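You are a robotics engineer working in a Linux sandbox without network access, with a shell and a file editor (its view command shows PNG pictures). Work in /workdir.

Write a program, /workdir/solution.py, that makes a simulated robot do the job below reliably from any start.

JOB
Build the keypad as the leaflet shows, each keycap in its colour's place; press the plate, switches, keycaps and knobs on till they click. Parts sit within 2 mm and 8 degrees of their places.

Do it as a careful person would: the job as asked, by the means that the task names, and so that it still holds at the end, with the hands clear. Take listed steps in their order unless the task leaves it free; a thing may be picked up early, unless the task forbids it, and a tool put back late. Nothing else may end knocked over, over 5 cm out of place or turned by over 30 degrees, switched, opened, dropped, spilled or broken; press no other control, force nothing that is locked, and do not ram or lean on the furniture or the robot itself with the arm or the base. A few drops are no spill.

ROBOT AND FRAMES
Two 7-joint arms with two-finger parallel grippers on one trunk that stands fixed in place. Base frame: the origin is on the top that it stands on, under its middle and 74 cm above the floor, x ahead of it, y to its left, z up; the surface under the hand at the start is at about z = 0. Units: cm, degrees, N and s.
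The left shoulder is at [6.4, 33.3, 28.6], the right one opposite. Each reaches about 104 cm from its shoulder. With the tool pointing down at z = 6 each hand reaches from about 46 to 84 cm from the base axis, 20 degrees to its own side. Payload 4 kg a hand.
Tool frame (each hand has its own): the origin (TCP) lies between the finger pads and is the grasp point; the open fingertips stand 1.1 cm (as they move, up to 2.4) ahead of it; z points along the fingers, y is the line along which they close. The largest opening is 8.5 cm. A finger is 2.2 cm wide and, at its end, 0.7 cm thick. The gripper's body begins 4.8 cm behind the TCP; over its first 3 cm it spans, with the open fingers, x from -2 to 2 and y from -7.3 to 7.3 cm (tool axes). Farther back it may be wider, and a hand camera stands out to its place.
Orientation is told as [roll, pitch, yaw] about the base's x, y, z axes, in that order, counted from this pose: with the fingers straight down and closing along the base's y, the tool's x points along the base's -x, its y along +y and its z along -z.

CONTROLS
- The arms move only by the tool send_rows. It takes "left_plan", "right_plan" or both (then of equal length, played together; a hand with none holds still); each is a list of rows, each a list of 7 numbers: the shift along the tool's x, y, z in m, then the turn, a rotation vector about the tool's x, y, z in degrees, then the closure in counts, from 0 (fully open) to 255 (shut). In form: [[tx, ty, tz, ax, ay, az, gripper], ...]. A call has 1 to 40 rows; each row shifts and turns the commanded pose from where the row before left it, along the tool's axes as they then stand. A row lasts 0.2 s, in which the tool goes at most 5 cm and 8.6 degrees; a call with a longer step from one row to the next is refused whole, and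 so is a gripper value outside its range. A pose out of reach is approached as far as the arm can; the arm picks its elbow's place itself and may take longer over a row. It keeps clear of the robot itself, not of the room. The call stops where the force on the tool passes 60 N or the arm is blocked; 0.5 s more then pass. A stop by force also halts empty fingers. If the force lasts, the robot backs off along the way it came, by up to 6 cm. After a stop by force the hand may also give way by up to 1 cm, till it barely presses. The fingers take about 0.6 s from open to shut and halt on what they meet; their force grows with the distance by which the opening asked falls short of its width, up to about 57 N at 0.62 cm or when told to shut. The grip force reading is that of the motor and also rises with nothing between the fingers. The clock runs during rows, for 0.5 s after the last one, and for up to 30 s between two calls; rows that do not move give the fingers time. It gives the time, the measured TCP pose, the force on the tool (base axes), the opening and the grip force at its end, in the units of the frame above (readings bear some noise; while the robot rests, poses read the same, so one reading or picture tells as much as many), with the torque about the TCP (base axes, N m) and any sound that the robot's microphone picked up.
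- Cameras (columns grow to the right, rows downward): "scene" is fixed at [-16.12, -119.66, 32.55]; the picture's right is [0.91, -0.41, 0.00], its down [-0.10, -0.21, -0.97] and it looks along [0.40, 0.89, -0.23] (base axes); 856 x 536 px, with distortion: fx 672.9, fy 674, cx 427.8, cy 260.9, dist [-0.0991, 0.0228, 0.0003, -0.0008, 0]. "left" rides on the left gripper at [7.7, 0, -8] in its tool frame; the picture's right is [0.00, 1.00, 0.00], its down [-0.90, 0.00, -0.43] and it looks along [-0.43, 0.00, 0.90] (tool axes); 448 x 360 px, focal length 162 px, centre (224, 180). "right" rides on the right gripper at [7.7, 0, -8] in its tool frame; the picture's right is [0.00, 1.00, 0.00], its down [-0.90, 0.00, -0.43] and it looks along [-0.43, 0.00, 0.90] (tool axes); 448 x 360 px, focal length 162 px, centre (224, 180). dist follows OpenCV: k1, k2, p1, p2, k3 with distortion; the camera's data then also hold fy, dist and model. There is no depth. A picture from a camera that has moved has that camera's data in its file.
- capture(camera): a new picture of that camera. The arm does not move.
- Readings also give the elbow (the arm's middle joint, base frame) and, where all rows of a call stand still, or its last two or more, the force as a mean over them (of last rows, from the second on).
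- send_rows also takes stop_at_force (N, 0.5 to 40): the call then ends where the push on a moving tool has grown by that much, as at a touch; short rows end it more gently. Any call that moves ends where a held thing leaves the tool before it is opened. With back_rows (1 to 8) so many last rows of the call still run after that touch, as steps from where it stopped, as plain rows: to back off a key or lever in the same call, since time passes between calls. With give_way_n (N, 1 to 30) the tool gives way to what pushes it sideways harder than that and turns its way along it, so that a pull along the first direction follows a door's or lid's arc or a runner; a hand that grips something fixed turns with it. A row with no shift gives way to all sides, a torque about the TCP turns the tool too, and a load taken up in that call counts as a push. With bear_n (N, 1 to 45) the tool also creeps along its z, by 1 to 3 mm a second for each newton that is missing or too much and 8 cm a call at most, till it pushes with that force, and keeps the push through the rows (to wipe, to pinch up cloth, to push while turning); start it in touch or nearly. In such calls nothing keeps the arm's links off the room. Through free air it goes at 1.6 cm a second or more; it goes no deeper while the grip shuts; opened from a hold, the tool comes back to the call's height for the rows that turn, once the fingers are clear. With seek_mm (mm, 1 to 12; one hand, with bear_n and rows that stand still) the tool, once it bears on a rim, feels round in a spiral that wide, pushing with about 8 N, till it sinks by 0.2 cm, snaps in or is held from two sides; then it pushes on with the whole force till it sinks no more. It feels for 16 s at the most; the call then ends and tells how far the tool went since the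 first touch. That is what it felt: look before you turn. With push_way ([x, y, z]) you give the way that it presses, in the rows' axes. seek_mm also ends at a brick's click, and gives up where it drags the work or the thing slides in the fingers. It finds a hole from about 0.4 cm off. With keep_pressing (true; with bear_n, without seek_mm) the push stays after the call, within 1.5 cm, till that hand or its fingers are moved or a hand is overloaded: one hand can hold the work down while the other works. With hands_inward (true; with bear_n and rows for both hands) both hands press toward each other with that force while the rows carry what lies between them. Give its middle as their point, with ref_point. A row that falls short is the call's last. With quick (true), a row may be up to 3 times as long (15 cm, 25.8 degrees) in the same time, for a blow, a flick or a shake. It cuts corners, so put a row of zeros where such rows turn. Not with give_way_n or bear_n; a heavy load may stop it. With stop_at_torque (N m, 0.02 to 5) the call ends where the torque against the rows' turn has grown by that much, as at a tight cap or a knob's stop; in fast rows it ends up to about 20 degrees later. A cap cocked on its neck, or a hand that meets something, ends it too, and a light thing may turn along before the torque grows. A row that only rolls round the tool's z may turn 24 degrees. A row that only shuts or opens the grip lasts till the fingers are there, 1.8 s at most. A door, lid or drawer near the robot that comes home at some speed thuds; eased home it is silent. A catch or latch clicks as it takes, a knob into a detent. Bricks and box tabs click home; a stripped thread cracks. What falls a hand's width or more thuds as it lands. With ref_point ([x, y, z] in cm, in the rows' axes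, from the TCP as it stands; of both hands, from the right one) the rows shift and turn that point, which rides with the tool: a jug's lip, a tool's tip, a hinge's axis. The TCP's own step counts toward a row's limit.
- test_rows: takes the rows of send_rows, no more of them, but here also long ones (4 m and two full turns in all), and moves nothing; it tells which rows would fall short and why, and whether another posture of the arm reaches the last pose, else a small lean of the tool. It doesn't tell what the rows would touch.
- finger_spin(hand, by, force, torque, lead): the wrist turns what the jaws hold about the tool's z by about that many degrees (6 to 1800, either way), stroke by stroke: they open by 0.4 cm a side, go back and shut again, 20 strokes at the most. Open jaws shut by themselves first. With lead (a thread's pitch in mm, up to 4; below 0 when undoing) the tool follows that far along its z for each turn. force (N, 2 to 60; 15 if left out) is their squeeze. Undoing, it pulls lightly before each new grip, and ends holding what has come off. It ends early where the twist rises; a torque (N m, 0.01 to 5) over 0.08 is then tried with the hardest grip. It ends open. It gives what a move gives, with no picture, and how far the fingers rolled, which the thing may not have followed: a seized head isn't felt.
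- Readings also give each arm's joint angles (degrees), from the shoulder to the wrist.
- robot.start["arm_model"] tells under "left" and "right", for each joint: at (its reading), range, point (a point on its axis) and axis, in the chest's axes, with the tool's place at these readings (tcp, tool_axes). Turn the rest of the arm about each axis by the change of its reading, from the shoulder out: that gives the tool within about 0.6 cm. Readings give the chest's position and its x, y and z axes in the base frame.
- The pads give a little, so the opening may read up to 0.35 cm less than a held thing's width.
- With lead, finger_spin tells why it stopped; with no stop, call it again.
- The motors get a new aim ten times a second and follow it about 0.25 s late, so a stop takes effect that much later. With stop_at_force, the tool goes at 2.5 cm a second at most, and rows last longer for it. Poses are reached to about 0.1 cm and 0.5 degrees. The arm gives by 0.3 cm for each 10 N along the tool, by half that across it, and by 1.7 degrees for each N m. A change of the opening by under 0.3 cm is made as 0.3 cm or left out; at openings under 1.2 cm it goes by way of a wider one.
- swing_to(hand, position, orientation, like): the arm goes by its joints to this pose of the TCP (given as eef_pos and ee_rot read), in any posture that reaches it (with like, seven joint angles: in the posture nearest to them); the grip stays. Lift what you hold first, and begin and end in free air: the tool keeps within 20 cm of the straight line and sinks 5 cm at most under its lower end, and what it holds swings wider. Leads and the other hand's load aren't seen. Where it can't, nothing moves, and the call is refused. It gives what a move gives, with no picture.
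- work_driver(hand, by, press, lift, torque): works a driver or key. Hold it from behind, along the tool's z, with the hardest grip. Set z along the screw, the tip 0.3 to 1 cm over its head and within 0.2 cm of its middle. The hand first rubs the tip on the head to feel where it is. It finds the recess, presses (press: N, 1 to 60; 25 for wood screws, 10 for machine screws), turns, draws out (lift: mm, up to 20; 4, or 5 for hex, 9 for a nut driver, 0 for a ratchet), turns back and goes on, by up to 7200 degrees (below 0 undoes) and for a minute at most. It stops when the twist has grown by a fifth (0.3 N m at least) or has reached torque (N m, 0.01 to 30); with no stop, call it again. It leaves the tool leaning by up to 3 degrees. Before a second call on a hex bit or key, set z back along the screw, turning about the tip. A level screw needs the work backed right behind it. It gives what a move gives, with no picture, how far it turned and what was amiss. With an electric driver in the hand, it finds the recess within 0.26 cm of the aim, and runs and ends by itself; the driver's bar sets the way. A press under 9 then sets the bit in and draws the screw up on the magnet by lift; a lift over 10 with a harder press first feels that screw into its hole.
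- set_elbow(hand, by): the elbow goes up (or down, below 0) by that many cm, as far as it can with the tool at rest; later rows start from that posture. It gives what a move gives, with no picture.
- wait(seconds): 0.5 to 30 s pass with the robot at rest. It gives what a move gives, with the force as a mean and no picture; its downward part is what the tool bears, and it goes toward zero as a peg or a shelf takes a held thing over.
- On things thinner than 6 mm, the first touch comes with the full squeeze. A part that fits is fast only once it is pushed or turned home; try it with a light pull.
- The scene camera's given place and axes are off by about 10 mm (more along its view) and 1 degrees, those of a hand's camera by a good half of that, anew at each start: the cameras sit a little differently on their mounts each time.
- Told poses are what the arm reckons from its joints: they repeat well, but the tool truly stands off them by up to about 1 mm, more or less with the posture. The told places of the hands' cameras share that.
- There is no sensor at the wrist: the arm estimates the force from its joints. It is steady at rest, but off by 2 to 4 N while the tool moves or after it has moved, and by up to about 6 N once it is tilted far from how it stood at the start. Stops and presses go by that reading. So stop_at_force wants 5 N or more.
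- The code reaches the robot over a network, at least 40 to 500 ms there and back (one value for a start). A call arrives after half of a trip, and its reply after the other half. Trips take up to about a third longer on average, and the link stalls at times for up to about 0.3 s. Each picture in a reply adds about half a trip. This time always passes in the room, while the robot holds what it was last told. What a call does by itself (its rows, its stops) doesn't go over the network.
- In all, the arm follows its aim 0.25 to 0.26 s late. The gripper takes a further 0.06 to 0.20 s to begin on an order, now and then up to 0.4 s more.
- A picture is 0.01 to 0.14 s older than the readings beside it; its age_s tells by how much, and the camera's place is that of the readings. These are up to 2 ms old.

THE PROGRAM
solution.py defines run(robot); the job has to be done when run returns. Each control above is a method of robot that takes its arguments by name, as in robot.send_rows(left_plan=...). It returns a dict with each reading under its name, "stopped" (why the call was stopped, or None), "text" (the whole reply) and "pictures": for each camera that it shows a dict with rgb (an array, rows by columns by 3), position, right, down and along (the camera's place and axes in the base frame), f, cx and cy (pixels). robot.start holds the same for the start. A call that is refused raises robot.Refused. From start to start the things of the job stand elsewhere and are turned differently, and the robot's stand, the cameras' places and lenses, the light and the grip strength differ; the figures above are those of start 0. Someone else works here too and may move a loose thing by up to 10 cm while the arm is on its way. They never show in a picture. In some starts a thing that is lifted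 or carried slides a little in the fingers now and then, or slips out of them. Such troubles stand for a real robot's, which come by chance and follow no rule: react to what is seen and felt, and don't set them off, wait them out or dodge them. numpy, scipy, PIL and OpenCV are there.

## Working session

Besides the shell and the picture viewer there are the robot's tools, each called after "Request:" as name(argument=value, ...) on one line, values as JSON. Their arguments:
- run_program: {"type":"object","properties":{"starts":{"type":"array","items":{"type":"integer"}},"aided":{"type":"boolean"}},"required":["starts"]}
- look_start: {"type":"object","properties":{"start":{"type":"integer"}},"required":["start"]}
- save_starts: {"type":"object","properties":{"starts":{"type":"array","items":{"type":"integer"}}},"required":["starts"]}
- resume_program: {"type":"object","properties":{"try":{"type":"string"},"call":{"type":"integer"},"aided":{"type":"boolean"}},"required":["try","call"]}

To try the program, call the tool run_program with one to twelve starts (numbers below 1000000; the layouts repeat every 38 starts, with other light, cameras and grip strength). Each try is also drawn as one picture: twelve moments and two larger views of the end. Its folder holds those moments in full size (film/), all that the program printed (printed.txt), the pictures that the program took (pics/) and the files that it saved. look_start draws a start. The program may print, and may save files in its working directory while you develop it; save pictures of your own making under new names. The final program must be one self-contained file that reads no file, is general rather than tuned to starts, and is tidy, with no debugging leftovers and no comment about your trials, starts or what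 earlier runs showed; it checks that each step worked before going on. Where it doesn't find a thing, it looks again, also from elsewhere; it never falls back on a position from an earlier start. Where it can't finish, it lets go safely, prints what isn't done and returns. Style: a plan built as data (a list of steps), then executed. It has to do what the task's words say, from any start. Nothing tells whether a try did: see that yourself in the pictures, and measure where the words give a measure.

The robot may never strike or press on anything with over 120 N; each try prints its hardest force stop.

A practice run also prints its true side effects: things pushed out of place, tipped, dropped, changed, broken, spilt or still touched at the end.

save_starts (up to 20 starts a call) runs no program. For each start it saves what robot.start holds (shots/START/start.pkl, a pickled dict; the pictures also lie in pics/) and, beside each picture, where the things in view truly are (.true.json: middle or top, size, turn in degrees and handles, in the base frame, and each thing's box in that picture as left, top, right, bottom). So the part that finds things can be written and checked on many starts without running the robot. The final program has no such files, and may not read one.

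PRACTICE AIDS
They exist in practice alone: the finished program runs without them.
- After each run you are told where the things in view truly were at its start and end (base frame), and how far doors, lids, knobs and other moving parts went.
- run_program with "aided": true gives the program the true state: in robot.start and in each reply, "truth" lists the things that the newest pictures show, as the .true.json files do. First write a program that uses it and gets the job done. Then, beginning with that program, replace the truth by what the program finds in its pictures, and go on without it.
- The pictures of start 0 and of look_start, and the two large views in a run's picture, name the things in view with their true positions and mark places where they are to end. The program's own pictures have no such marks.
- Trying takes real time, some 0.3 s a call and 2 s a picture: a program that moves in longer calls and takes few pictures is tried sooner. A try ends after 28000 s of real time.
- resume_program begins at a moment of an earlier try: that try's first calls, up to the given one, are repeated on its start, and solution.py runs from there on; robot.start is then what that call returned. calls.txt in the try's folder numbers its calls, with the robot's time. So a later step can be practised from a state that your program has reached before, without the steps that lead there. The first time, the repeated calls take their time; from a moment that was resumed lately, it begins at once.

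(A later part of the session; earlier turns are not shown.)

```bash
cd /workdir && cat src/70_job.py
```

```text
# ---------------------------------------------------------------- looking round

LOOKOUTS = ((25, -43), (25, -25), (25, -62), (30, -5), (20, -45))
# Each hand's views of its half of the kit, as (x, y, distance, the heading of its camera) in the kit's frame
SURVEYS = {
    "right": [(7.3, y, 20, 0) for y in (-32, -17, -2, 13)]
    + [(6.3, y, 15, yaw) for y, yaw in ((13, 90), (11, 180), (7, 270), (-11, 270), (-13, 180), (-9, 90))]
    + [(-5.7, y, 20, 90) for y in (-2, -17, -32)],
    "left": [(-5.7, y, 20, 180) for y in (41, 27, 13)]
    + [(6.3, y, 15, yaw) for y, yaw in ((10, 180), (10, 270), (13, 340), (14, 90), (13, 20))]
    + [(8.3, y, 20, 0) for y in (27, 41)]}
SLANTS = ((0, 0, 1), (-0.3, 0.35, 1), (0.2, -0.4, 1))       # from where it looks, each time that it looks again


def toward(way, yaw=None):
    """Rates views by how near they come from a direction, and with the camera toward a heading."""
    return lambda ways, stances: 1.5 * degrees_of(ways @ unit(way)) + (
        0 if yaw is None else 0.6 * degrees_of(stances[:, :, 0] @ turn(Z, yaw) @ X))


def afresh(shots, place):
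    """Rates views by how well they look down aslant on a place, from another side than shots."""
    used = [unit(shot.camera[:3, 3] - place) for shot in shots]
    return lambda ways, stances: 1.2 * np.maximum(np.abs(degrees_of(ways[:, 2]) - 37) - 8, 0) + sum(
        70 * np.exp(-(degrees_of(ways @ way) / 42) ** 2) for way in used)


def endwise(axis):
    """Rates views by how well they show either end of a thing."""
    return lambda ways, stances: 2 * np.maximum(degrees_of(np.abs(ways @ axis)), 42)


class Scout:
    """Moves the hands round the bench and finds the parts on it. One hand works while the other is parked."""

    def __init__(self, robot):
        self.sounds = []        # of parts that go home or come off
        self.hands = [Hand(robot, "right", pose((14, -68, 26), facing(0)), self.sounds),
                      Hand(robot, "left", pose((29, 17, 26), facing(90)), self.sounds)]     # the working one first
        self.bench = Bench([hand.chain.shoulder for hand in self.hands])

    def air(self, hand, without=None, parked=False):
        """The room in which a hand travels."""
        other = self.hands[hand is self.hands[0]]
        bench = self.bench
        return Room(bench.ground() + bench.things(without) + bench.blankets(without) + other.body(parked))

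    def park(self, hand):
        if hand.miss(hand.park) > 3:
            hand.travel(self.air(hand), hand.park)

    def use(self, hand):
        if hand is not self.hands[0]:
            self.hands.reverse()
        self.park(self.hands[1])

    def look(self, target, distance, cost, hands=None, part=None):
        """A picture of target by the hand that gets the best view, or None."""
        for hiding in (self.bench.clutter, []):
            blinds = Room(self.bench.blinds(part).things + hiding)
            views = [(rating + 30 * self.hands.index(hand), hand, T) for hand in hands or self.hands
                     for rating, T in itertools.islice(hand.viewpoints(
                         target, distance, cost, self.air(hand, parked=True), blinds), 6)]
            if views:
                break
        for _, hand, T in sorted(views, key=lambda view: view[0]):
            try:
                self.use(hand)
                hand.travel(self.air(hand), T)
                hand.grip(Hand.WIDE)
                return Shot(hand)
            except Refusal:
                continue
            except Bump:
                raise
            except Trouble as trouble:
                print("on the way to a view:", trouble)
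                break
        return None

    def survey(self, hand, slant):
        shots = []
        for x, y, distance, yaw in SURVEYS[hand.name]:
            with contextlib.suppress(Bump):
                cost = toward(np.add(slant, 0.015 * x * X), yaw)
                shots.append(self.look(apply(self.bench.kit, (x, y, 1)), distance, cost, [hand]))
        return [shot for shot in shots if shot]

    def find_kit(self):
        """The rough poses of the long parts."""
        for x, y in LOOKOUTS:
            shot = self.look(np.array([x, y, 0.0]), 36, toward(Z))
            poses = {kind.name: shot and spot_long_part(kind.name, shot, kind.level)
                     for kind in (CASE, CIRCUIT_BOARD, PLATE)}
            if all(T is not None for T in poses.values()):
                return poses
        raise Trouble("the kit isn't to be seen")

    def get_to_know(self):
        """Finds the kit, how the cameras sit, the leaflet and the parts. Gives the keycaps' colours in their order."""
        for hand in self.hands:
            x, y, z = hand.aim[:3, 3]
            hand.line(pose((min(x, 33), y, max(z, 26)), hand.aim[:3, :3]), 3.0)
        poses, doubt, shots = self.find_kit(), spread((1, 1, 0.04), (0.1, 0.1, 2)), []
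        for slant in SLANTS:
            sure = True
            for hand in sorted(self.hands, key=lambda hand: hand.name, reverse=True):
                self.bench.lay_out(poses)
                shots += self.survey(hand, slant)
                poses, sightings = calibrate(hand, [shot for shot in shots if shot.hand is hand], poses,
                                             dict.fromkeys(poses, doubt))
                doubt, sure = spread((0.07, 0.07, 0.04), 0.1), sure and len(sightings) >= 5
            self.bench.lay_out(poses)
            foot = self.bench.map_out(shots)
            colours = foot is not None and read_colours(shots, foot)
            if sure and colours:
                self.bench.take_stock(shots)
                return colours
        raise Trouble("the kit or the leaflet can't be made out")

    def search_round(self, place):
        """Takes stock of what lies round a place."""
        shots = []
        for x, y in ((1, 1), (-1, 1), (-1, -1), (1, -1), (0, 0)):
            shots.append(self.look(np.r_[place[:2] + 3 * np.array([x, y]), 1.5], 19, toward((0.25 * x, 0.25 * y, 1))))
        self.bench.take_stock([shot for shot in shots if shot])

    def search_all(self, slant):
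        """Takes stock of the whole bench, with the nooks at the leaflet's ends."""
        shots = [shot for hand in list(self.hands) for shot in self.survey(hand, slant)]
        for side, x in itertools.product((1, -1), (-0.4, 0)):
            nook = apply(self.bench.feet[0], (3, side * (LEAFLET_WIDTH / 2 + 1.5), 1))
            shots.append(self.look(nook, 16, toward((x, 0.15 * side, 1))))
        self.bench.take_stock([shot for shot in shots if shot])

    def sight_long(self, part, guess, doubt, shot):
        """What a picture tells of a long part that may be hidden in places, or None."""
        hiding = Room([solid for other in self.bench.built() + self.bench.loose
                       if other.kind and other.kind is not part.kind and other.place[2] > guess[2, 3] - 0.1
                       for solid in other.solids(0.05)])
        eye = shot.camera[:3, 3]
        sighting = sight_rims(shot, part.kind.name, guess, doubt, lambda points: hiding.hides(eye, points, 0))
        return sighting if sighting.match > 0.5 else None

    def sight_keypad(self, shot, near=None):
        """The keypad's pose, as the topmost of its long parts shows in a picture."""
        top = self.bench.topmost()
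        guess = (self.bench.keypad if near is None else near) @ top.pose
        for doubt in (spread((0.15, 0.15, 0.04), (0.1, 0.2, 0.5)), spread((0.5, 0.5, 0.04), (0.1, 0.2, 1.5))):
            sighting = shot and self.sight_long(top, guess, doubt, shot)
            self.bench.astray = not sighting
            if sighting:
                T = fuse([sighting], guess, doubt) @ inverse(top.pose)
                self.bench.follow_keypad(T)
                return T
        raise Trouble("the keypad isn't where it should be")

    def find_keypad(self):
        """Looks for the keypad from high above, and then from near."""
        top, shot = self.bench.topmost(), self.look(self.bench.keypad[:3, 3], 34, toward(Z))
        T = shot and spot_long_part(top.kind.name, shot, CASE.level + top.place[2])
        if T is not None and np.linalg.norm((T - self.bench.keypad)[:2, 3]) > 0.7:
            with contextlib.suppress(Trouble):
                return self.sight_keypad(self.look(T[:3, 3], 18, toward(Z)), T @ inverse(top.pose))
        return self.sight_keypad(self.look(apply(self.bench.keypad, 2.5 * Z), 18, toward(Z)))

    def guesses(self, part):
        """Where a long part may lie, with the covariance: where it was, then where views from high above show it."""
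        yield part.pose, spread((0.3, 0.3, 0.2), (1, 1, 1.5))
        for aside in (0, 10, -10):
            shot = self.look(part.place + aside * Y + self.hands[0].chance.normal(0, 2, 3), 34, toward(Z), part=part)
            T = shot and spot_long_part(part.kind.name, shot, 2.0)
            if T is not None:
                yield T, spread((1, 1, 0.8), (4, 10, 2))

    def inspect_long(self, part):
        """The pose of a long part, as two new pictures show it, or None."""
        for guess, doubt in self.guesses(part):
            shots = [self.look(apply(guess, (0, y, 0.5)), 16, toward(Z), part=part) for y in (4, -4)]
            sightings = [find_rims(shot, part.kind.name, guess, doubt) for shot in shots if shot]
            best = max(sightings, key=lambda sighting: sighting.match, default=None)
            if best and best.match > 0.5:
                T = fuse([best], guess, doubt)
                sightings = [sight_rims(s.shot, part.kind.name, T, spread(0.15, (1, 2, 1))) for s in sightings]
                return fuse([s for s in sightings if s.match > 0.5] or [best], guess, doubt)
        return None

    def inspect_small(self, part):
        """The small part at a place, as new pictures from near show it, or None."""
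        room, shots, found = self.bench.blinds(part), [], None
        for _ in range(3):
            shot = self.look(part.place, 12, afresh(shots, part.place), self.hands[:1] if shots else None, part)
            for earlier in shots if shot else ():
                colours = {part.colour, main_hue([earlier, shot], part.place)} - {None}
                options = [(SWITCH, None), (KNOB, None)] + [(KEYCAP, colour) for colour in sorted(colours)]
                found = found or recognise(options, part.place, [earlier, shot], room, 6, part.kind)
            shots += [shot] if shot else []
            if found:
                break
        if found and found.kind is KNOB:
            if not socket_end(found.pose, shots):
                shots += filter(None, [self.look(found.place, 12, endwise(found.pose[:3, 2]), part=part)])
            if socket_end(found.pose, shots) < 0:
                found.pose = found.pose @ pose(R=turn(X, 180))
        return found

    def inspect(self, part):
        """Looks closely at a loose part and corrects what is known of it. Tells whether it is there."""
        if part.long:
            T = self.inspect_long(part)
            if T is None:
                raise Trouble(f"the {part.kind.name} isn't to be seen")
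            part.pose = T
            return True
        found = self.inspect_small(part)
        if found:
            part.kind, part.colour, part.pose = found.kind, found.colour, self.bench.settled(found.kind, found.pose)
            return True
        self.bench.loose.remove(part)
        if part.kind:
            self.search_round(part.place)
        return False


# ---------------------------------------------------------------- the job

@dataclass
class Step:
    """One part, and its place along the keypad."""
    kind: object
    along: float = 0.0
    colour: str = None

    @property
    def home(self):
        return pose((0, self.along, HOLDS[self.kind].home))

    def __str__(self):
        return " ".join(filter(None, (self.colour, self.kind.name, f"at {self.along:+.1f}" * bool(self.along))))


def leaflet_steps(colours):
    """The plan: the parts in the leaflet's order, with the keycaps' colours from left to right."""
    return ([Step(CIRCUIT_BOARD), Step(PLATE)] + [Step(SWITCH, y) for y in KEYS]
            + [Step(KEYCAP, y, colour) for y, colour in zip(KEYS, colours)] + [Step(KNOB, y) for y in SHAFTS])


class Builder(Scout):
    """Fits the parts."""

    ATTEMPTS = 12       # of moves for one part

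    def __init__(self, robot):
        super().__init__(robot)
        self.steps = leaflet_steps([None] * len(KEYS))      # what is still to do
        self.held = None        # the part in the working hand, and the move that took it
        self.chosen = None      # the part that it works on
        self.slants = []        # the searches of the whole bench that are left for this step
        self.ruled_out = []     # what was looked at for this step, and is something else

    @property
    def clicked(self):
        """Whether the chosen part has been heard to go home."""
        return self.sounds[-1:] in (["snap"], ["click"])

    def above(self, hand, T):
        return hover(T, hand.opening, Room(self.bench.blankets(self.held and self.held[0])), hand.load)

    def surplus(self, part):
        """Whether more such parts are known than are needed, so that one of them must be something else."""
        return sum(alike(part, other) for other in self.bench.loose) > sum(alike(part, step) for step in self.steps)

    def suitable(self, step):
        """Yields the parts for a step, each just looked at. Where it knows none, it searches for them."""
        home, seen = (self.bench.keypad @ step.home)[:3, 3], []
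        while len(seen) < 30:
            parts = [part for part in self.bench.loose if part not in seen + self.ruled_out
                     and (alike(part, step) or not step.kind.long and self.surplus(part))]
            if parts:
                part = min(parts, key=lambda part: (
                    not alike(part, step), part.colour != step.colour, part.kind is None,
                    np.linalg.norm(part.place - home) > 2.5, len(part.failures) > 1, part.tilt > 40, -part.place[1]))
                seen.append(part)
                if self.inspect(part) and alike(part, step):
                    yield part
                else:
                    self.ruled_out.append(part)
            elif self.slants and not any(alike(part, step) for part in self.bench.loose):
                self.search_all(self.slants.pop(0))
                self.ruled_out, seen = [], []
            else:
                break

    def sits(self, part, step):
        """Whether a part lies in its seat, so low that only a press is missing."""
        home = self.bench.keypad @ step.home
        if part.long:
            ends = apply(inverse(home) @ part.pose, [10 * Y, -10 * Y])
            return np.abs(np.abs(ends[:, :2]) - 10 * Y[:2]).max() < 0.3 and ends[:, 2].max() < 0.45
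        off = difference(part.kind.symmetric(part.pose, home), home)
        return (np.linalg.norm(off[:2]) < 0.3 and off[2] < HOLDS[part.kind].caught + 0.15
                and np.degrees(np.linalg.norm(off[3:])) < 18)

    def measure(self, part, guess, doubt, shot, shifts=(0,), least=2.2):
        """The pose of a part near a guess, in one picture. It may also stand higher by one of the shifts."""
        if part.long:
            sightings = [self.sight_long(part, shifted(guess, shift * Z), doubt, shot) for shift in shifts]
            if any(sightings):
                return fuse([max(filter(None, sightings), key=lambda s: s.match)], guess, doubt)
        else:
            room = self.bench.blinds(part)
            fits = [refine(part.kind, part.colour, [shot], guess, doubt, room, shifted(guess, shift * Z))
                    for shift in shifts]
            fit = max(fits, key=lambda fit: fit.score + 0.3 * (fit is fits[0]))
            if fit.score > least:
                return fit.pose
        raise Trouble(f"the {part.kind.name} isn't where it should be")

    def confirm(self, part, shot):
        """Refines the pose of a part from right over it, unless what stands beside it hides it from there."""
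        doubt = spread((0.12, 0.12, 0.03), (0.3, 0.3, 0.5) if part.long else (1, 1, 2.5))
        try:
            seen = self.measure(part, part.pose, doubt, shot)
        except Trouble:
            if Room(self.bench.clutter).hides(shot.camera[:3, 3], apply(part.pose, part.kind.points), 0).any():
                return
            raise
        if apart(seen, part.pose)[0] > 0.35:
            raise Trouble(f"the {part.kind.name} has moved")
        part.pose = seen

    def take(self, part, move):
        hand, name = move.hand, part.kind.name
        self.use(hand)
        part.pose, part.presses = move.start, 0
        T = part.pose @ move.grip
        part.failures.append(T)
        hand.grip(move.opening)
        hand.travel(self.air(hand), self.above(hand, T), T)
        self.confirm(part, Shot(hand))
        T = part.pose @ move.grip
        hand.reach(self.above(hand, T), 0.1)
        if hand.feel(T, 8, 0.3):
            if hand.miss(T) > 0.25:
                raise Trouble(f"the fingers meet something by the {name}")
        elif hand.miss(T) > 0.1:
            hand.reach(T, 0.1)
        grip = inverse(part.pose) @ hand.pose
        if not hand.pinch(move.width, move.hold.width):
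            raise Trouble(f"the fingers miss the {name}")
        grip[:3, 3] -= grip[:3, 1] * (grip[:3, 1] @ (grip[:3, 3] - move.grip[:3, 3]))      # they have centred it
        self.held, move.grip = (part, move), grip
        hand.load = apply(inverse(grip), part.kind.points)
        hand.line(self.above(hand, shifted(hand.aim, 0.3 * Z)), 1.0)

    def let_go(self, hand):
        """Opens the fingers and lifts them clear."""
        hand.grip(hand.opening + 0.85)
        self.held, hand.load = None, NOTHING
        hand.line(self.above(hand, hand.aim), 1.0)

    def lay_down(self, part, move, goal):
        hand, T = move.hand, goal @ move.grip
        hand.travel(self.air(hand, part), self.above(hand, T), T)
        hand.feel(T, 6, 0.3)
        self.let_go(hand)

    def aim_at_seat(self, part, move, seat):
        """Holds a part beside the keypad and measures both in one picture. Gives the part's pose at home."""
        hand, T = move.hand, self.bench.keypad @ seat @ move.grip
        over, aside = self.above(hand, T), self.bench.keypad[:3, 0] * (6.0 if part.long else 4.5)
        try:
            hand.travel(self.air(hand, part), hand.chain.within(shifted(over, aside)), over, T)
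        except Refusal:
            hand.travel(self.air(hand, part), hand.chain.within(shifted(over, -aside)), over, T)
        shot, axes, guess = Shot(hand), np.kron(np.eye(2), hand.pose[:3, :3]), hand.pose @ inverse(move.grip)
        play = (spread((0.2, 0.05, 0.1), (2, 3, 0.3)) if part.long else
                spread((0.05, 0.03, 0.05), (3 if part.kind is SWITCH else 1.5, 3, 1)))
        doubt = axes @ play @ axes.T + spread((0, 0, 0.13), 0)        # a part that slides, slides down
        part.pose = self.measure(part, guess, doubt, shot, (0, -0.3, 0.25), 1.2)
        if part.kind is KNOB:
            part.pose = KNOB.symmetric(part.pose, guess)
        move.grip = inverse(part.pose) @ hand.pose
        hand.load = apply(inverse(move.grip), part.kind.points)
        return self.sight_keypad(shot) @ seat

    def insert(self, part, move):
        """Sets a held part into its seat."""
        hand, hold, seat = move.hand, move.hold, inverse(self.bench.keypad) @ move.goal

        def caught():
            return (hand.pose @ inverse(move.grip))[2, 3] - home[2, 3] <= hold.caught or self.clicked

        for _ in range(3 if part.long else 1):
            home = self.aim_at_seat(part, move, seat)
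            T = home @ move.grip
            hand.line(self.above(hand, T))
            hand.reach(shifted(T, Z * (hold.caught + 0.65)), 0.06)
            hand.feel(shifted(T, -0.05 * Z), 6, 0.12)
            if not caught() and part.kind is not SWITCH:
                hand.bear(10, seek_mm=3)
                hand.ease()
            if caught():
                part.pose = shifted(home, Z * 0.2 * (part.kind in (SWITCH, PLATE)))
                return
            hand.line(self.above(hand, hand.aim), 1.0)
        raise Trouble(f"the {part.kind.name} doesn't go in")

    def press(self, hand, sideways, slide):
        """Presses down, harder each time, until a part clicks.

        It gives up once the arm's give has turned so much of the force sideways, or the fingers have slid so far.
        """
        before, heights = hand.force, []
        for force in (10, 16, 21, 26, 32, 38, 45):
            if self.clicked or hand.bear(force):
                break
            heights.append(hand.pose[2, 3])
            if np.linalg.norm((hand.force - before)[:2]) > sideways or heights[0] - heights[-1] > slide:
                break
        hand.ease()

    def press_with_fingertips(self, part, step):
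        """The nearer arm is the stiffer one and does the hard pressing; a switch is light enough for either."""
        home = self.bench.keypad @ step.home
        planner = Planner(self.bench, self.hands, part, home)
        top = apply(home, Z * (part.kind.points[:, 2].max() + max(part.place[2] - home[2, 3], 0.1)))
        overlap = 0.25 if part.kind is SWITCH else (0.0, -0.12, 0.12)[part.presses % 3]
        near, far = sorted(self.hands, key=lambda hand: np.linalg.norm(top - hand.chain.shoulder))
        for hand in list(self.hands) if part.kind is SWITCH else (near, far):
            T = planner.fingertip_pose(hand, top, overlap)
            if T is not None:
                self.use(hand)
                hand.grip(0)
                hand.travel(self.air(hand), self.above(hand, T), T)
                hand.reach(shifted(T, 0.7 * Z), 0.08)
                hand.feel(shifted(T, -0.4 * Z), 6, 0.15)
                self.press(hand, 20 if hand is near else 7, 0.35)
                hand.line(self.above(hand, hand.aim), 1.0)
                if self.clicked or hand is near:
                    break

    def mount(self, part, move, step):
        """Takes a part to its seat and lets it go, a keycap or knob after as hard a press as the grip bears."""
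        hand = move.hand
        self.insert(part, move)
        if part.kind in (KEYCAP, KNOB) and not self.clicked:
            hand.grip(move.width - 0.6)
            self.press(hand, 6, 0.17)
        self.let_go(hand)
        if self.clicked:
            return
        hand.grip(max(hand.opening, 4.0))
        shot = Shot(hand)
        if part.long:
            part.pose = self.measure(part, part.pose, spread((0.1, 0.1, 0.25), (2, 2, 0.5)), shot)
        else:
            self.sight_keypad(shot)
            part.pose = self.measure(part, part.pose, spread(0.1, 5), shot)
        if not self.sits(part, step):
            raise Trouble(f"the {part.kind.name} doesn't sit right")

    def dislodge(self, planner):
        """Pushes a small part that no good grasp gets at out into the open. Tells whether there was a way to."""
        part, shove = planner.part, None if planner.part.long else planner.shove()
        if shove:
            hand, T, shift = shove
            part.failures.clear()
            self.use(hand)
            hand.grip(0)
            hand.travel(self.air(hand), self.above(hand, T), T)
            if not hand.feel(T, 6, 0.3) or hand.miss(T) < 0.25:
                hand.feel(shifted(T, shift), 7, 0.3)
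                part.pose = shifted(part.pose, (hand.pose - T)[:3, 3] * (0.95, 0.95, 0))
            hand.line(self.above(hand, hand.aim), 1.0)
        return bool(shove)

    def put_back(self, part, move):
        """Lays a held part where it lay; failing that, it sets it down where the hand is."""
        hand = move.hand
        try:
            hand.line(self.above(hand, shifted(hand.aim, 0.3 * Z)), 1.0)
            self.lay_down(part, move, move.start)
            part.pose = move.start
        except Trouble:
            if self.held and hand.holds:
                hand.feel(shifted(hand.aim, -Z * apply(hand.aim, hand.load)[:, 2].min()), 6, 0.3)

    def recover(self):
        """Gets the working hand clear and empty."""
        hand = self.hands[0]
        hand.ease()
        if self.held and not self.clicked:
            part, move = self.held
            hand.send([hand.aim])
            if hand.holds:
                self.put_back(part, move)
            if self.held:
                part.pose = pose(np.r_[(hand.pose @ inverse(move.grip))[:2, 3], move.start[2, 3]], move.start[:3, :3])
        tips = apply(hand.pose, finger_points(round(hand.opening, 1)))
        if self.held or Room(self.bench.blankets()).gap(tips) < 0.3:
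            self.let_go(hand)

    def advance(self, step):
        """Makes one move toward a step. Tells whether the chosen part is then fitted."""
        blocked = []
        if self.bench.astray:
            self.find_keypad()
        for part in self.suitable(step):
            self.chosen = part
            if part.presses > 2 or not self.sits(part, step):
                planner = Planner(self.bench, self.hands, part, self.bench.keypad @ step.home)
                move = planner.first_move(part.pose)
                if move is None:
                    blocked.append(planner)
                    part.failures.clear()
                    continue
                awkward = part.failures or Room(self.bench.stand()).gap(part.place, 3.0) < 3.0
                if move.hold is ANYHOW and awkward and self.dislodge(planner):
                    return False
                self.take(part, move)
                if move.rest is not None:
                    self.lay_down(part, move, move.goal)
                    part.pose = move.rest
                    part.failures.clear()
                    return False
                self.mount(part, move, step)
            if part.kind is not CIRCUIT_BOARD and not self.clicked:
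                self.press_with_fingertips(part, step)
                if not self.clicked:
                    part.presses += 1
                    raise Trouble(f"the {part.kind.name} doesn't click")
            return True
        if any(self.dislodge(planner) for planner in blocked):
            return False
        raise Trouble(f"no hand gets at the {step.kind.name}" if blocked else f"the {step.kind.name} isn't to be found")

    def fit(self, step):
        """Does a step, or raises Trouble."""
        self.chosen, self.slants, self.ruled_out = None, list(SLANTS), []
        self.sounds.clear()
        for _ in range(self.ATTEMPTS):
            try:
                done = self.advance(step)
            except Trouble as trouble:
                print(f"{step}: {trouble}")
                self.bench.astray |= isinstance(trouble, Bump)
                with contextlib.suppress(Trouble):
                    self.recover()
                done = self.clicked
            if done and self.chosen:
                self.bench.loose.remove(self.chosen)
                self.bench.fitted.append(Part(step.kind, step.colour, step.home))
                return
        raise Trouble(f"the {step} can't be fitted")

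    def execute(self, steps):
        self.steps = list(steps)
        while self.steps:
            self.fit(self.steps[0])
            del self.steps[0]

    def withdraw(self):
        """Lets go and takes both hands clear of the work."""
        with contextlib.suppress(Trouble):
            self.recover()
        for hand in self.hands:
            with contextlib.suppress(Trouble):
                self.park(hand)


def run(robot):
    builder = Builder(robot)
    try:
        plan = leaflet_steps(builder.get_to_know())
        builder.execute(plan)
    except Trouble as trouble:
        print(trouble)
    finally:
        builder.withdraw()
        print("not done: " + ", ".join(map(str, builder.steps)) if builder.steps else "the keypad is built")
```

```bash
cd /workdir && cat src/30_edges.py && cat t61.py && cat d2.py
```

```text
# ---------------------------------------------------------------- pictures, and the long flat parts in them

def spread(shift, degrees):
    """The covariance of a pose step."""
    return np.diag(np.r_[np.broadcast_to(shift, 3), np.radians(np.broadcast_to(degrees, 3))] ** 2)


def lever(arm):
    """Maps a pose step about one point to the same step about the point at arm from it."""
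    M = np.eye(6)
    M[:3, 3:] = np.cross(np.eye(3), arm).T
    return M


def sample(image, pixels):
    grid = np.asarray(pixels, np.float32)
    flat = grid.reshape(-1, 2)
    width = 512
    padded = np.zeros((-(-len(flat) // width) * width, 2), np.float32)
    padded[:len(flat)] = flat
    values = cv2.remap(image, padded.reshape(-1, width, 2), None, cv2.INTER_LINEAR)
    return values.reshape(len(padded), -1)[:len(flat)].reshape(grid.shape[:-1] + image.shape[2:])


def blurred(image, sigma):
    return cv2.GaussianBlur(image, (0, 0), sigma).reshape(image.shape)


def ramp(values, none, full):
    return np.clip((values - none) / (full - none), 0, 1)


# Hues as directions from grey, in the plane of log(red / green) and log(blue / green); wood lies a short way
# out between orange and yellow.
HUES = {"red": -3, "orange": -52, "yellow": -83, "green": -141, "blue": 131, "purple": 61}
WOOD = np.float32([0.13, -0.2])
TINTS = ["wood", "white", "black", *HUES]


def chroma(logs):
    return logs[..., (0, 2)] - logs[..., 1:2]


def wood_tone(logs, free):
    """The chroma of the wood in a picture: the warmest of the pale tones that fill much of it."""
    tones = chroma(logs[(free > 0) & (logs.mean(2) > -1.7)][::7])
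    tones = tones[(np.abs(tones - (0.15, -0.3)) < (0.2, 0.22)).all(1)]
    if len(tones) < 100:
        return WOOD
    warmth = tones @ (1, -1)
    usual = tones[np.argsort(warmth)[int(0.9 * len(tones))]]
    for _ in range(5):
        usual = np.median(tones[np.linalg.norm(tones - usual, axis=1) < 0.1], 0)
    return usual


def tints(logs, free, usual):
    """How much each pixel looks like each of TINTS, and how light it is, judged against the wood round it."""
    tone = chroma(logs)
    wood = np.float32((free > 0) & (np.linalg.norm(tone - usual, axis=2) < 0.11) & (logs.mean(2) > -1.9))
    sums = cv2.resize(np.dstack([logs * wood[..., None], wood]), None, fx=0.25, fy=0.25, interpolation=cv2.INTER_AREA)
    sums = cv2.resize(blurred(sums, 3) + 0.02 * blurred(sums, 12) + 1e-4 * sums.mean((0, 1)), wood.shape[::-1])
    logs = logs - sums[..., :3] / (sums[..., 3:] + 1e-12)
    tone, light = chroma(logs) + WOOD, logs.mean(2)
    strength, hue = np.linalg.norm(tone, axis=2), np.degrees(np.arctan2(tone[..., 1], tone[..., 0]))
    foreign = np.linalg.norm(tone - WOOD, axis=2)
    colours = [ramp(np.abs((hue - middle + 180) % 360 - 180), wide + 4, wide - 4) * ramp(strength, 0.14, 0.3)
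               * ramp(foreign, 0.16, 0.34) for middle, wide in zip(HUES.values(), (27, 17, 17, 38, 36, 32))]
    colourful = np.max(colours, 0)
    black = ramp(light, -0.45, -0.95) * (1 - colourful * ramp(strength, 0.4, 0.6))
    white = ramp(logs[..., 2] - logs[..., 0], 0.1, 0.22) * (1 - colourful) * (1 - black)
    return np.dstack([ramp(foreign, 0.22, 0.1) * (1 - black) * (1 - white), white, black,
                      *(colour * (1 - black) for colour in colours)]).astype(np.float32), light


class Shot:
    """A picture of a hand camera."""

    def __init__(self, hand):
        picture = hand.picture()
        self.hand, self.opening = hand, hand.opening
        self.rgb = np.asarray(picture["rgb"], np.float32) / 255
        self.f, self.centre = picture["f"], np.array([picture["cx"], picture["cy"]]) - 0.5
        axes = Rotation.from_matrix(np.c_[picture["right"], picture["down"], picture["along"]]).as_matrix()
        self.told = pose(picture["position"], axes)
        self.tool = hand.pose
        self.free = self.unhidden()
        logs = np.log(blurred(self.rgb, 0.6) + 0.03)
        hand.woods.append(wood_tone(logs, self.free))
        shares, self.light = tints(logs, self.free, np.median(hand.woods, 0))
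        self.packed = np.uint8(255 * shares + 0.5)

    @property
    def tints(self):
        return self.packed / np.float32(255)

    @property
    def camera(self):
        return self.told @ self.hand.mount

    def project(self, points):
        local = apply(inverse(self.camera), points)
        return self.f * local[..., :2] / np.maximum(local[..., 2:], 0.5) + self.centre

    def flow(self, points, pivot):
        """How the pixels of points move with a pose step about pivot (n x 2 x 6)."""
        camera = self.camera
        local = apply(inverse(camera), points)
        slope = np.zeros((len(points), 2, 3))
        slope[:, 0, 0] = slope[:, 1, 1] = 1
        slope[:, :, 2] = -local[:, :2] / local[:, 2:]
        shift = (slope * (self.f / local[:, 2, None, None])) @ camera[:3, :3].T
        return np.concatenate([shift, np.cross((points - pivot)[:, None], shift)], 2)

    def unhidden(self):
        """1 where the picture shows the room, 0 at its rim and where it may show the gripper."""
        free = np.zeros(self.rgb.shape[:2], np.uint8)
        free[2:-2, 2:-2] = 1
        tip, inner = tip_reach(self.opening), self.opening / 2
        pieces = [skin((-1.1, inner, tip - 4), (1.1, inner + 0.75, tip), 9),
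                  skin((-1.4, inner, tip - 5), (1.4, inner + 1.9, tip - 3.4), 9),
                  skin((-2, inner, -5.5), (2, inner + 5, tip - 4.6), 9), skin((-2, 0, -6), (2, 7.3, -4.8), 9)]
        for piece in pieces:
            for side in (1, -1):
                pixels = self.project(apply(self.tool, piece * (1, side, 1)))
                cv2.fillConvexPoly(free, cv2.convexHull(np.round(pixels).astype(np.int32)), 0)
        slack = 2 if self.hand.calibrated else 9
        return cv2.erode(free, np.ones((2 * slack + 1,) * 2, np.uint8), borderValue=1).astype(np.float32)

    def sees(self, points):
        ahead = apply(inverse(self.camera), points)[..., 2] > 1
        return ahead & (sample(self.free, self.project(points)) > 0.99)

    def doubt(self, pivot):
        """The covariance, about pivot, that the error of the told pose adds to what this picture tells."""
        arm = lever(pivot - self.camera[:3, 3])
        return arm @ (spread(0.03, 0.06) if self.hand.calibrated else spread(0.6, 0.7)) @ arm.T


@dataclass
class Rim:
    """Points on an outline of a flat part. Walls go down from top to foot; normals point out of the stuff."""
    points: np.ndarray
    normals: np.ndarray
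    top: float
    foot: float
    contrast: tuple             # the mix of red, green and blue that grows along the normals
    wall: str                   # where the wall shows, the edge to use: "top", "foot" or "none"


def oblong(centre, half, corner, spacing, hole=False):
    """Points and normals on the straight sides of a rectangle."""
    points, normals = [], []
    for axis, sign in itertools.product((0, 1), (1, -1)):
        length = half[1 - axis] - corner
        normal, along = np.eye(2)[axis] * sign, np.eye(2)[1 - axis]
        gap = spacing if length > 3 else min(spacing, 0.2)
        for t in np.linspace(-length, length, int(2 * length / gap) + 2):
            points.append(centre + normal * half[axis] + along * t)
            normals.append(-normal if hole else normal)
    return np.array(points), np.array(normals)


def round_hole(centre, radius):
    ring = np.array([(np.cos(a), np.sin(a)) for a in np.radians(np.arange(15, 360, 30))])
    return centre + radius * ring, -ring


def joined(outlines):
    return [np.vstack(part) for part in zip(*outlines)]


# The frame of each long part lies in the middle of its underside, with y along its length.
KEYS = np.arange(2.5, -3, -1) * 2.1         # along the row, from the leaflet's left to its right
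SHAFTS = (8.2, -8.2)
PINS = (10.0, -10.0)
CASE_HEIGHT, BOARD_HEIGHT, PLATE_HEIGHT = 1.2, 0.16, 0.52
DARKER = (-0.33, -0.34, -0.33)

RIMS = {
    "circuit board": [
        Rim(*oblong((0, 0), (2.2, 10.7), 0.45, 0.35), BOARD_HEIGHT, 0, (1, -0.7, 0), "foot"),
        Rim(*joined(round_hole((0, y), 0.245) for y in KEYS), BOARD_HEIGHT, 0, DARKER, "top")],
    "plate": [
        Rim(*oblong((0, 0), (2.3, 10.8), 0.55, 0.35), PLATE_HEIGHT, 0, (0.5, 0, -1), "none"),
        Rim(*joined(oblong((0, y), (0.71, 0.71), 0.2, 0.25, True) for y in KEYS), PLATE_HEIGHT, 0, DARKER, "none"),
        Rim(*joined(oblong((0, y), (0.68, 0.68), 0.2, 0.25, True) for y in SHAFTS), PLATE_HEIGHT, 0, DARKER, "none")],
    "case": [
        Rim(*oblong((0, 0), (2.3, 10.8), 0.55, 0.35), CASE_HEIGHT, 0.2, (1, 0, -0.3), "foot"),
        Rim(*oblong((0, 0), (1.5, 8.5), 0.3, 0.35, True), CASE_HEIGHT, 0.3, DARKER, "top")],
}


def rim_edges(shot, T, rims, reach, blind):
    """Looks for the rims within reach (px) of where T puts them.

    Gives their points, their normals in the picture, how far off each edge lies, and how clear it is.
    """
    steps = np.arange(-reach - 1, reach + 1.01, 0.5)
    eye = apply(inverse(T), shot.camera[:3, 3])
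    found = []
    for rim in rims:
        wall = np.einsum("ij,ij->i", eye[:2] - rim.points, rim.normals) / max(eye[2] - rim.top, 0.1)
        local = np.c_[rim.points, np.where((wall > 0) & (rim.wall == "foot"), rim.foot, rim.top)]
        points, out = apply(T, local), np.c_[rim.normals, np.zeros(len(local))] @ T[:3, :3].T
        pixels = shot.project(points)
        along = unit(shot.project(points + 0.01 * np.cross(T[:3, 2], out)) - pixels + 1e-9)
        normal = shot.project(points + 0.01 * out) - pixels + 1e-9
        normal = unit(normal - along * np.einsum("ij,ij->i", normal, along)[:, None])
        use = shot.sees(points) & ((wall < 0.03) | (rim.wall != "none")) & ~blind(points)
        lines = pixels[use, None] + steps[:, None] * normal[use, None]
        if not use.any():
            continue
        channel = shot.rgb @ np.float32(rim.contrast)
        profile = sum(sample(channel, lines + k * along[use, None]) for k in (-0.6, 0, 0.6)) / 3
        slope = profile[:, 2:] - profile[:, :-2]
        best = 1 + np.argmax((slope * np.exp(-0.5 * (steps[1:-1] / reach) ** 2))[:, 1:-1], 1)
        left, peak, right = (slope[np.arange(len(best)), best + k] for k in (-1, 0, 1))
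        offset = steps[1 + best] + 0.25 * np.clip((right - left) / np.maximum(2 * peak - left - right, 1e-6), -2, 2)
        found.append((points[use], normal[use], offset, np.clip((peak - 0.012) / 0.05, 0, 1)))
    return [np.concatenate(part) for part in zip(*found)]


@dataclass
class Sighting:
    """What one picture tells of a part: its pose, the information on it, and the share that matched."""
    shot: Shot
    pose: np.ndarray
    information: np.ndarray
    match: float

    def weight(self):
        """The information, less what the error of the told camera pose takes away."""
        H = self.information
        return H @ np.linalg.inv(np.eye(6) + self.shot.doubt(self.pose[:3, 3]) @ H)


def sight_rims(shot, name, guess, doubt, blind=lambda points: np.zeros(len(points), bool)):
    """Fits a long part to one picture, from a guess with that covariance."""
    prior = np.linalg.inv(doubt + shot.doubt(guess[:3, 3]))
    depth = np.linalg.norm(guess[:3, 3] - shot.camera[:3, 3])
    reach = max(2.5, 2.0 * np.sqrt(np.linalg.inv(prior)[0, 0]) * shot.f / depth)
    T, H, pull, match = guess, np.zeros((6, 6)), np.zeros(6), 0.0
    for reach in np.maximum(2.0, reach * 0.65 ** np.arange(8)):
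        edges = rim_edges(shot, T, RIMS[name], round(2 * reach) / 2, blind)
        if not edges or len(edges[0]) < 20:
            return Sighting(shot, guess, np.zeros((6, 6)), 0.0)
        points, normal, offset, clear = edges
        J = np.einsum("ni,nij->nj", normal, shot.flow(points, T[:3, 3]))
        step = np.zeros(6)
        for width in np.linspace(reach, reach / 3, 5):
            weight = clear / (1 + ((offset - J @ step) / width) ** 2) ** 2 / (0.2 * reach) ** 2
            H = J.T @ (J * weight[:, None])
            step = np.linalg.solve(H + prior, J.T @ (weight * offset) + prior @ difference(guess, T))
        pull = J.T @ (weight * (offset - J @ step))
        match = np.mean((np.abs(offset - J @ step) < 0.7) & (clear > 0.2))
        T = nudged(T, step)
    return Sighting(shot, nudged(T, np.linalg.solve(H + prior / 100, pull)), H, match)


def find_rims(shot, name, guess, doubt):
    """As sight_rims; from a rough guess it tries several places along the part, since its holes repeat."""
    rough = (doubt + shot.doubt(guess[:3, 3]))[1, 1] > 0.3 ** 2
    return max((sight_rims(shot, name, guess @ pose(Y * along), doubt) for along in (
        (0, -0.6, 0.6, -1.2, 1.2) if rough else (0,))), key=lambda sighting: sighting.match)


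def fuse(sightings, guess, doubt):
    """The pose that agrees best with sightings and with a guess of that covariance."""
    H, pull = np.linalg.inv(doubt), np.zeros(6)
    for s in sightings:
        H, pull = H + s.weight(), pull + s.weight() @ difference(s.pose, guess)
    return nudged(guess, np.linalg.solve(H, pull))


def calibrate(hand, shots, poses, doubts):
    """Finds how a camera sits on its hand, and with it the poses of the long parts, from several sides."""
    names = list(poses)
    guesses, poses = dict(poses), dict(poses)
    for _ in range(3):
        H = np.zeros((6 + 6 * len(names),) * 2)
        pull = np.zeros(len(H))
        H[:6, :6] = np.linalg.inv(spread((0.6, 0.6, 1.2), 0.8))
        pull[:6] = H[:6, :6] @ difference(np.eye(4), hand.mount)
        sightings = [(k, find_rims(shot, name, poses[name], spread(0.1, 0.3) if hand.calibrated else doubts[name]))
                     for shot in shots for k, name in enumerate(names)]
        sightings = [(k, s) for k, s in sightings if s.match > 0.55]
        hand.calibrated = True
        for k, name in enumerate(names):
            own = slice(6 + 6 * k, 12 + 6 * k)
            H[own, own] = np.linalg.inv(doubts[name])
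            pull[own] = H[own, own] @ difference(guesses[name], poses[name])
        rows = []
        for k, s in sightings:
            J = np.zeros((6, len(H)))
            J[:, 6 + 6 * k:12 + 6 * k] = np.eye(6)
            J[:, :6] = -lever(s.pose[:3, 3] - s.shot.camera[:3, 3]) @ np.kron(np.eye(2), s.shot.told[:3, :3])
            rows.append((J, s.weight(), difference(s.pose, poses[names[k]])))
        trust = np.ones(len(rows))
        for _ in range(6):
            step = np.linalg.solve(H + sum(t * J.T @ W @ J for t, (J, W, _) in zip(trust, rows)),
                                   pull + sum(t * J.T @ W @ r for t, (J, W, r) in zip(trust, rows)))
            misfit = np.array([(r - J @ step) @ W @ (r - J @ step) for J, W, r in rows])
            trust = 1 / (1 + misfit / 20)
        hand.mount = nudged(hand.mount, step[:6])
        for k, name in enumerate(names):
            poses[name] = nudged(poses[name], step[6 + 6 * k:12 + 6 * k])
    return poses, [s for (_, s), t in zip(sightings, trust) if t > 0.3]
from d2 import *
r=Run('033_start58'); ims=[]
print([(d['call'],d['cam']) for d in r.S if 70<d['call']<104])
for call in (75,87,91,94):
    d=r.rec(call); sh=r.shot(d); im=bgr(sh,3)
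    c=sh.project(np.array([21.5,-43,2.5]))*3; x=int(np.clip(c[0]-330,0,1344-660)); y=int(np.clip(c[1]-330,0,1080-560))
    ims.append(bgr(sh,1.5))
    print(d['call'],[(t['name'],t['centre'],t.get('yaw'),t.get('tilt')) for t in d['truth'] if 'circuit' in t['name'] or 'case' in t['name']])
cv2.imwrite('tmp/a.png',montage(ims,2))
import pickle,time,glob,sys
for f in sorted(glob.glob('src/[0-9][0-9]_*.py')): exec(compile(open(f).read(),f,'exec'))
np.set_printoptions(precision=2,suppress=True,linewidth=200)
class FH:
    def picture(s): return s.pic
class Run:
    """shots of a run, by call number in log.txt"""
    def __init__(s,name):
        s.dir=glob.glob('runs/*%s'%name)[-1]; s.S=pickle.load(open(s.dir+'/shots.pkl','rb'))
        P=sorted([p for p in glob.glob(s.dir+'/pics/*.png') if not p.split('/')[-1].startswith('000')],key=lambda p:int(p.split('/')[-1].split('_')[0]))
        assert 0<=len(P)-len(s.S)<=1,(len(P),len(s.S))
        for d,p in zip(s.S,P): d['png']=p
        s.final={n:[d['mount'] for d in s.S if d['cam']==n][-1] for n in('left','right')}
    def rec(s,call): return [d for d in s.S if d['call']<=call][-1]
    def shot(s,call):
        d=s.rec(call) if not isinstance(call,dict) else call
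        h=FH(); h.woods=s.__dict__.setdefault('w'+d['cam'],[]); h.name=d['cam']; h.pose=d['pose']; h.opening=d['opening']; h.mount=s.final[h.name]; h.calibrated=d['calibrated']
        h.pic=dict(d['pic'],rgb=cv2.imread(d['png'])[:,:,::-1]); sh=Shot(h); h.calibrated=True; sh.call=d['call']; sh.truth=d['truth']; sh.tag=d['tag']; return sh
def montage(ims,n):
    h,w=ims[0].shape[:2]; rows=(len(ims)+n-1)//n
    W=np.zeros((rows*h,n*w,3),np.uint8)
    for i,im in enumerate(ims): W[i//n*h:(i//n+1)*h,i%n*w:(i%n+1)*w]=im
    return W
def bgr(shot,k=1): return cv2.resize((shot.rgb[:,:,::-1]*255).astype(np.uint8),None,fx=k,fy=k,interpolation=cv2.INTER_CUBIC)
def overlay(kind,shot,T,size=56,k=3,lines=True):
    p=Patch(shot,T[:3,3],size); im=cv2.resize((p.rgb[:,:,::-1]*(.4+.6*p.free[...,None])*255).astype(np.uint8),None,fx=k,fy=k,interpolation=cv2.INTER_CUBIC)
    if not lines: return im
    L=kind.drawn(inverse(p.camera)@T,p.lens,size,k); e=np.zeros(L.shape,bool); e[1:]|=L[1:]!=L[:-1]; e[:,1:]|=L[:,1:]!=L[:,:-1]
    if kind.sides>4:
        B=np.array([0]+[np.flatnonzero(kind.facet==f)[0]//kind.sides+1 for f in range(1,len(kind.paints))])[L]; e[:]=0; e[1:]|=B[1:]!=B[:-1]; e[:,1:]|=B[:,1:]!=B[:,:-1]
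    im[e]=(im[e]*.5+np.array([255,255,0])*.5).astype(np.uint8)
    return im
def rimview(shot,name,T,k=3,blind=lambda p:np.zeros(len(p),bool)):
    im=bgr(shot,k); E=rim_edges(shot,T,RIMS[name],2,blind)
    if E:
        for p,n,o,c in zip(shot.project(E[0]),*E[1:]):
            cv2.circle(im,tuple(np.round((p+.5)*k-.5).astype(int).tolist()),2,(0,255,0) if abs(o)<.7 and c>.2 else (0,0,255) if c>.2 else (255,0,255),-1)
    return im
def deg(d): return d*np.array([1,1,1,57.3,57.3,57.3])
def tilt_of(T): return angle(T[:3,2],Z)
```

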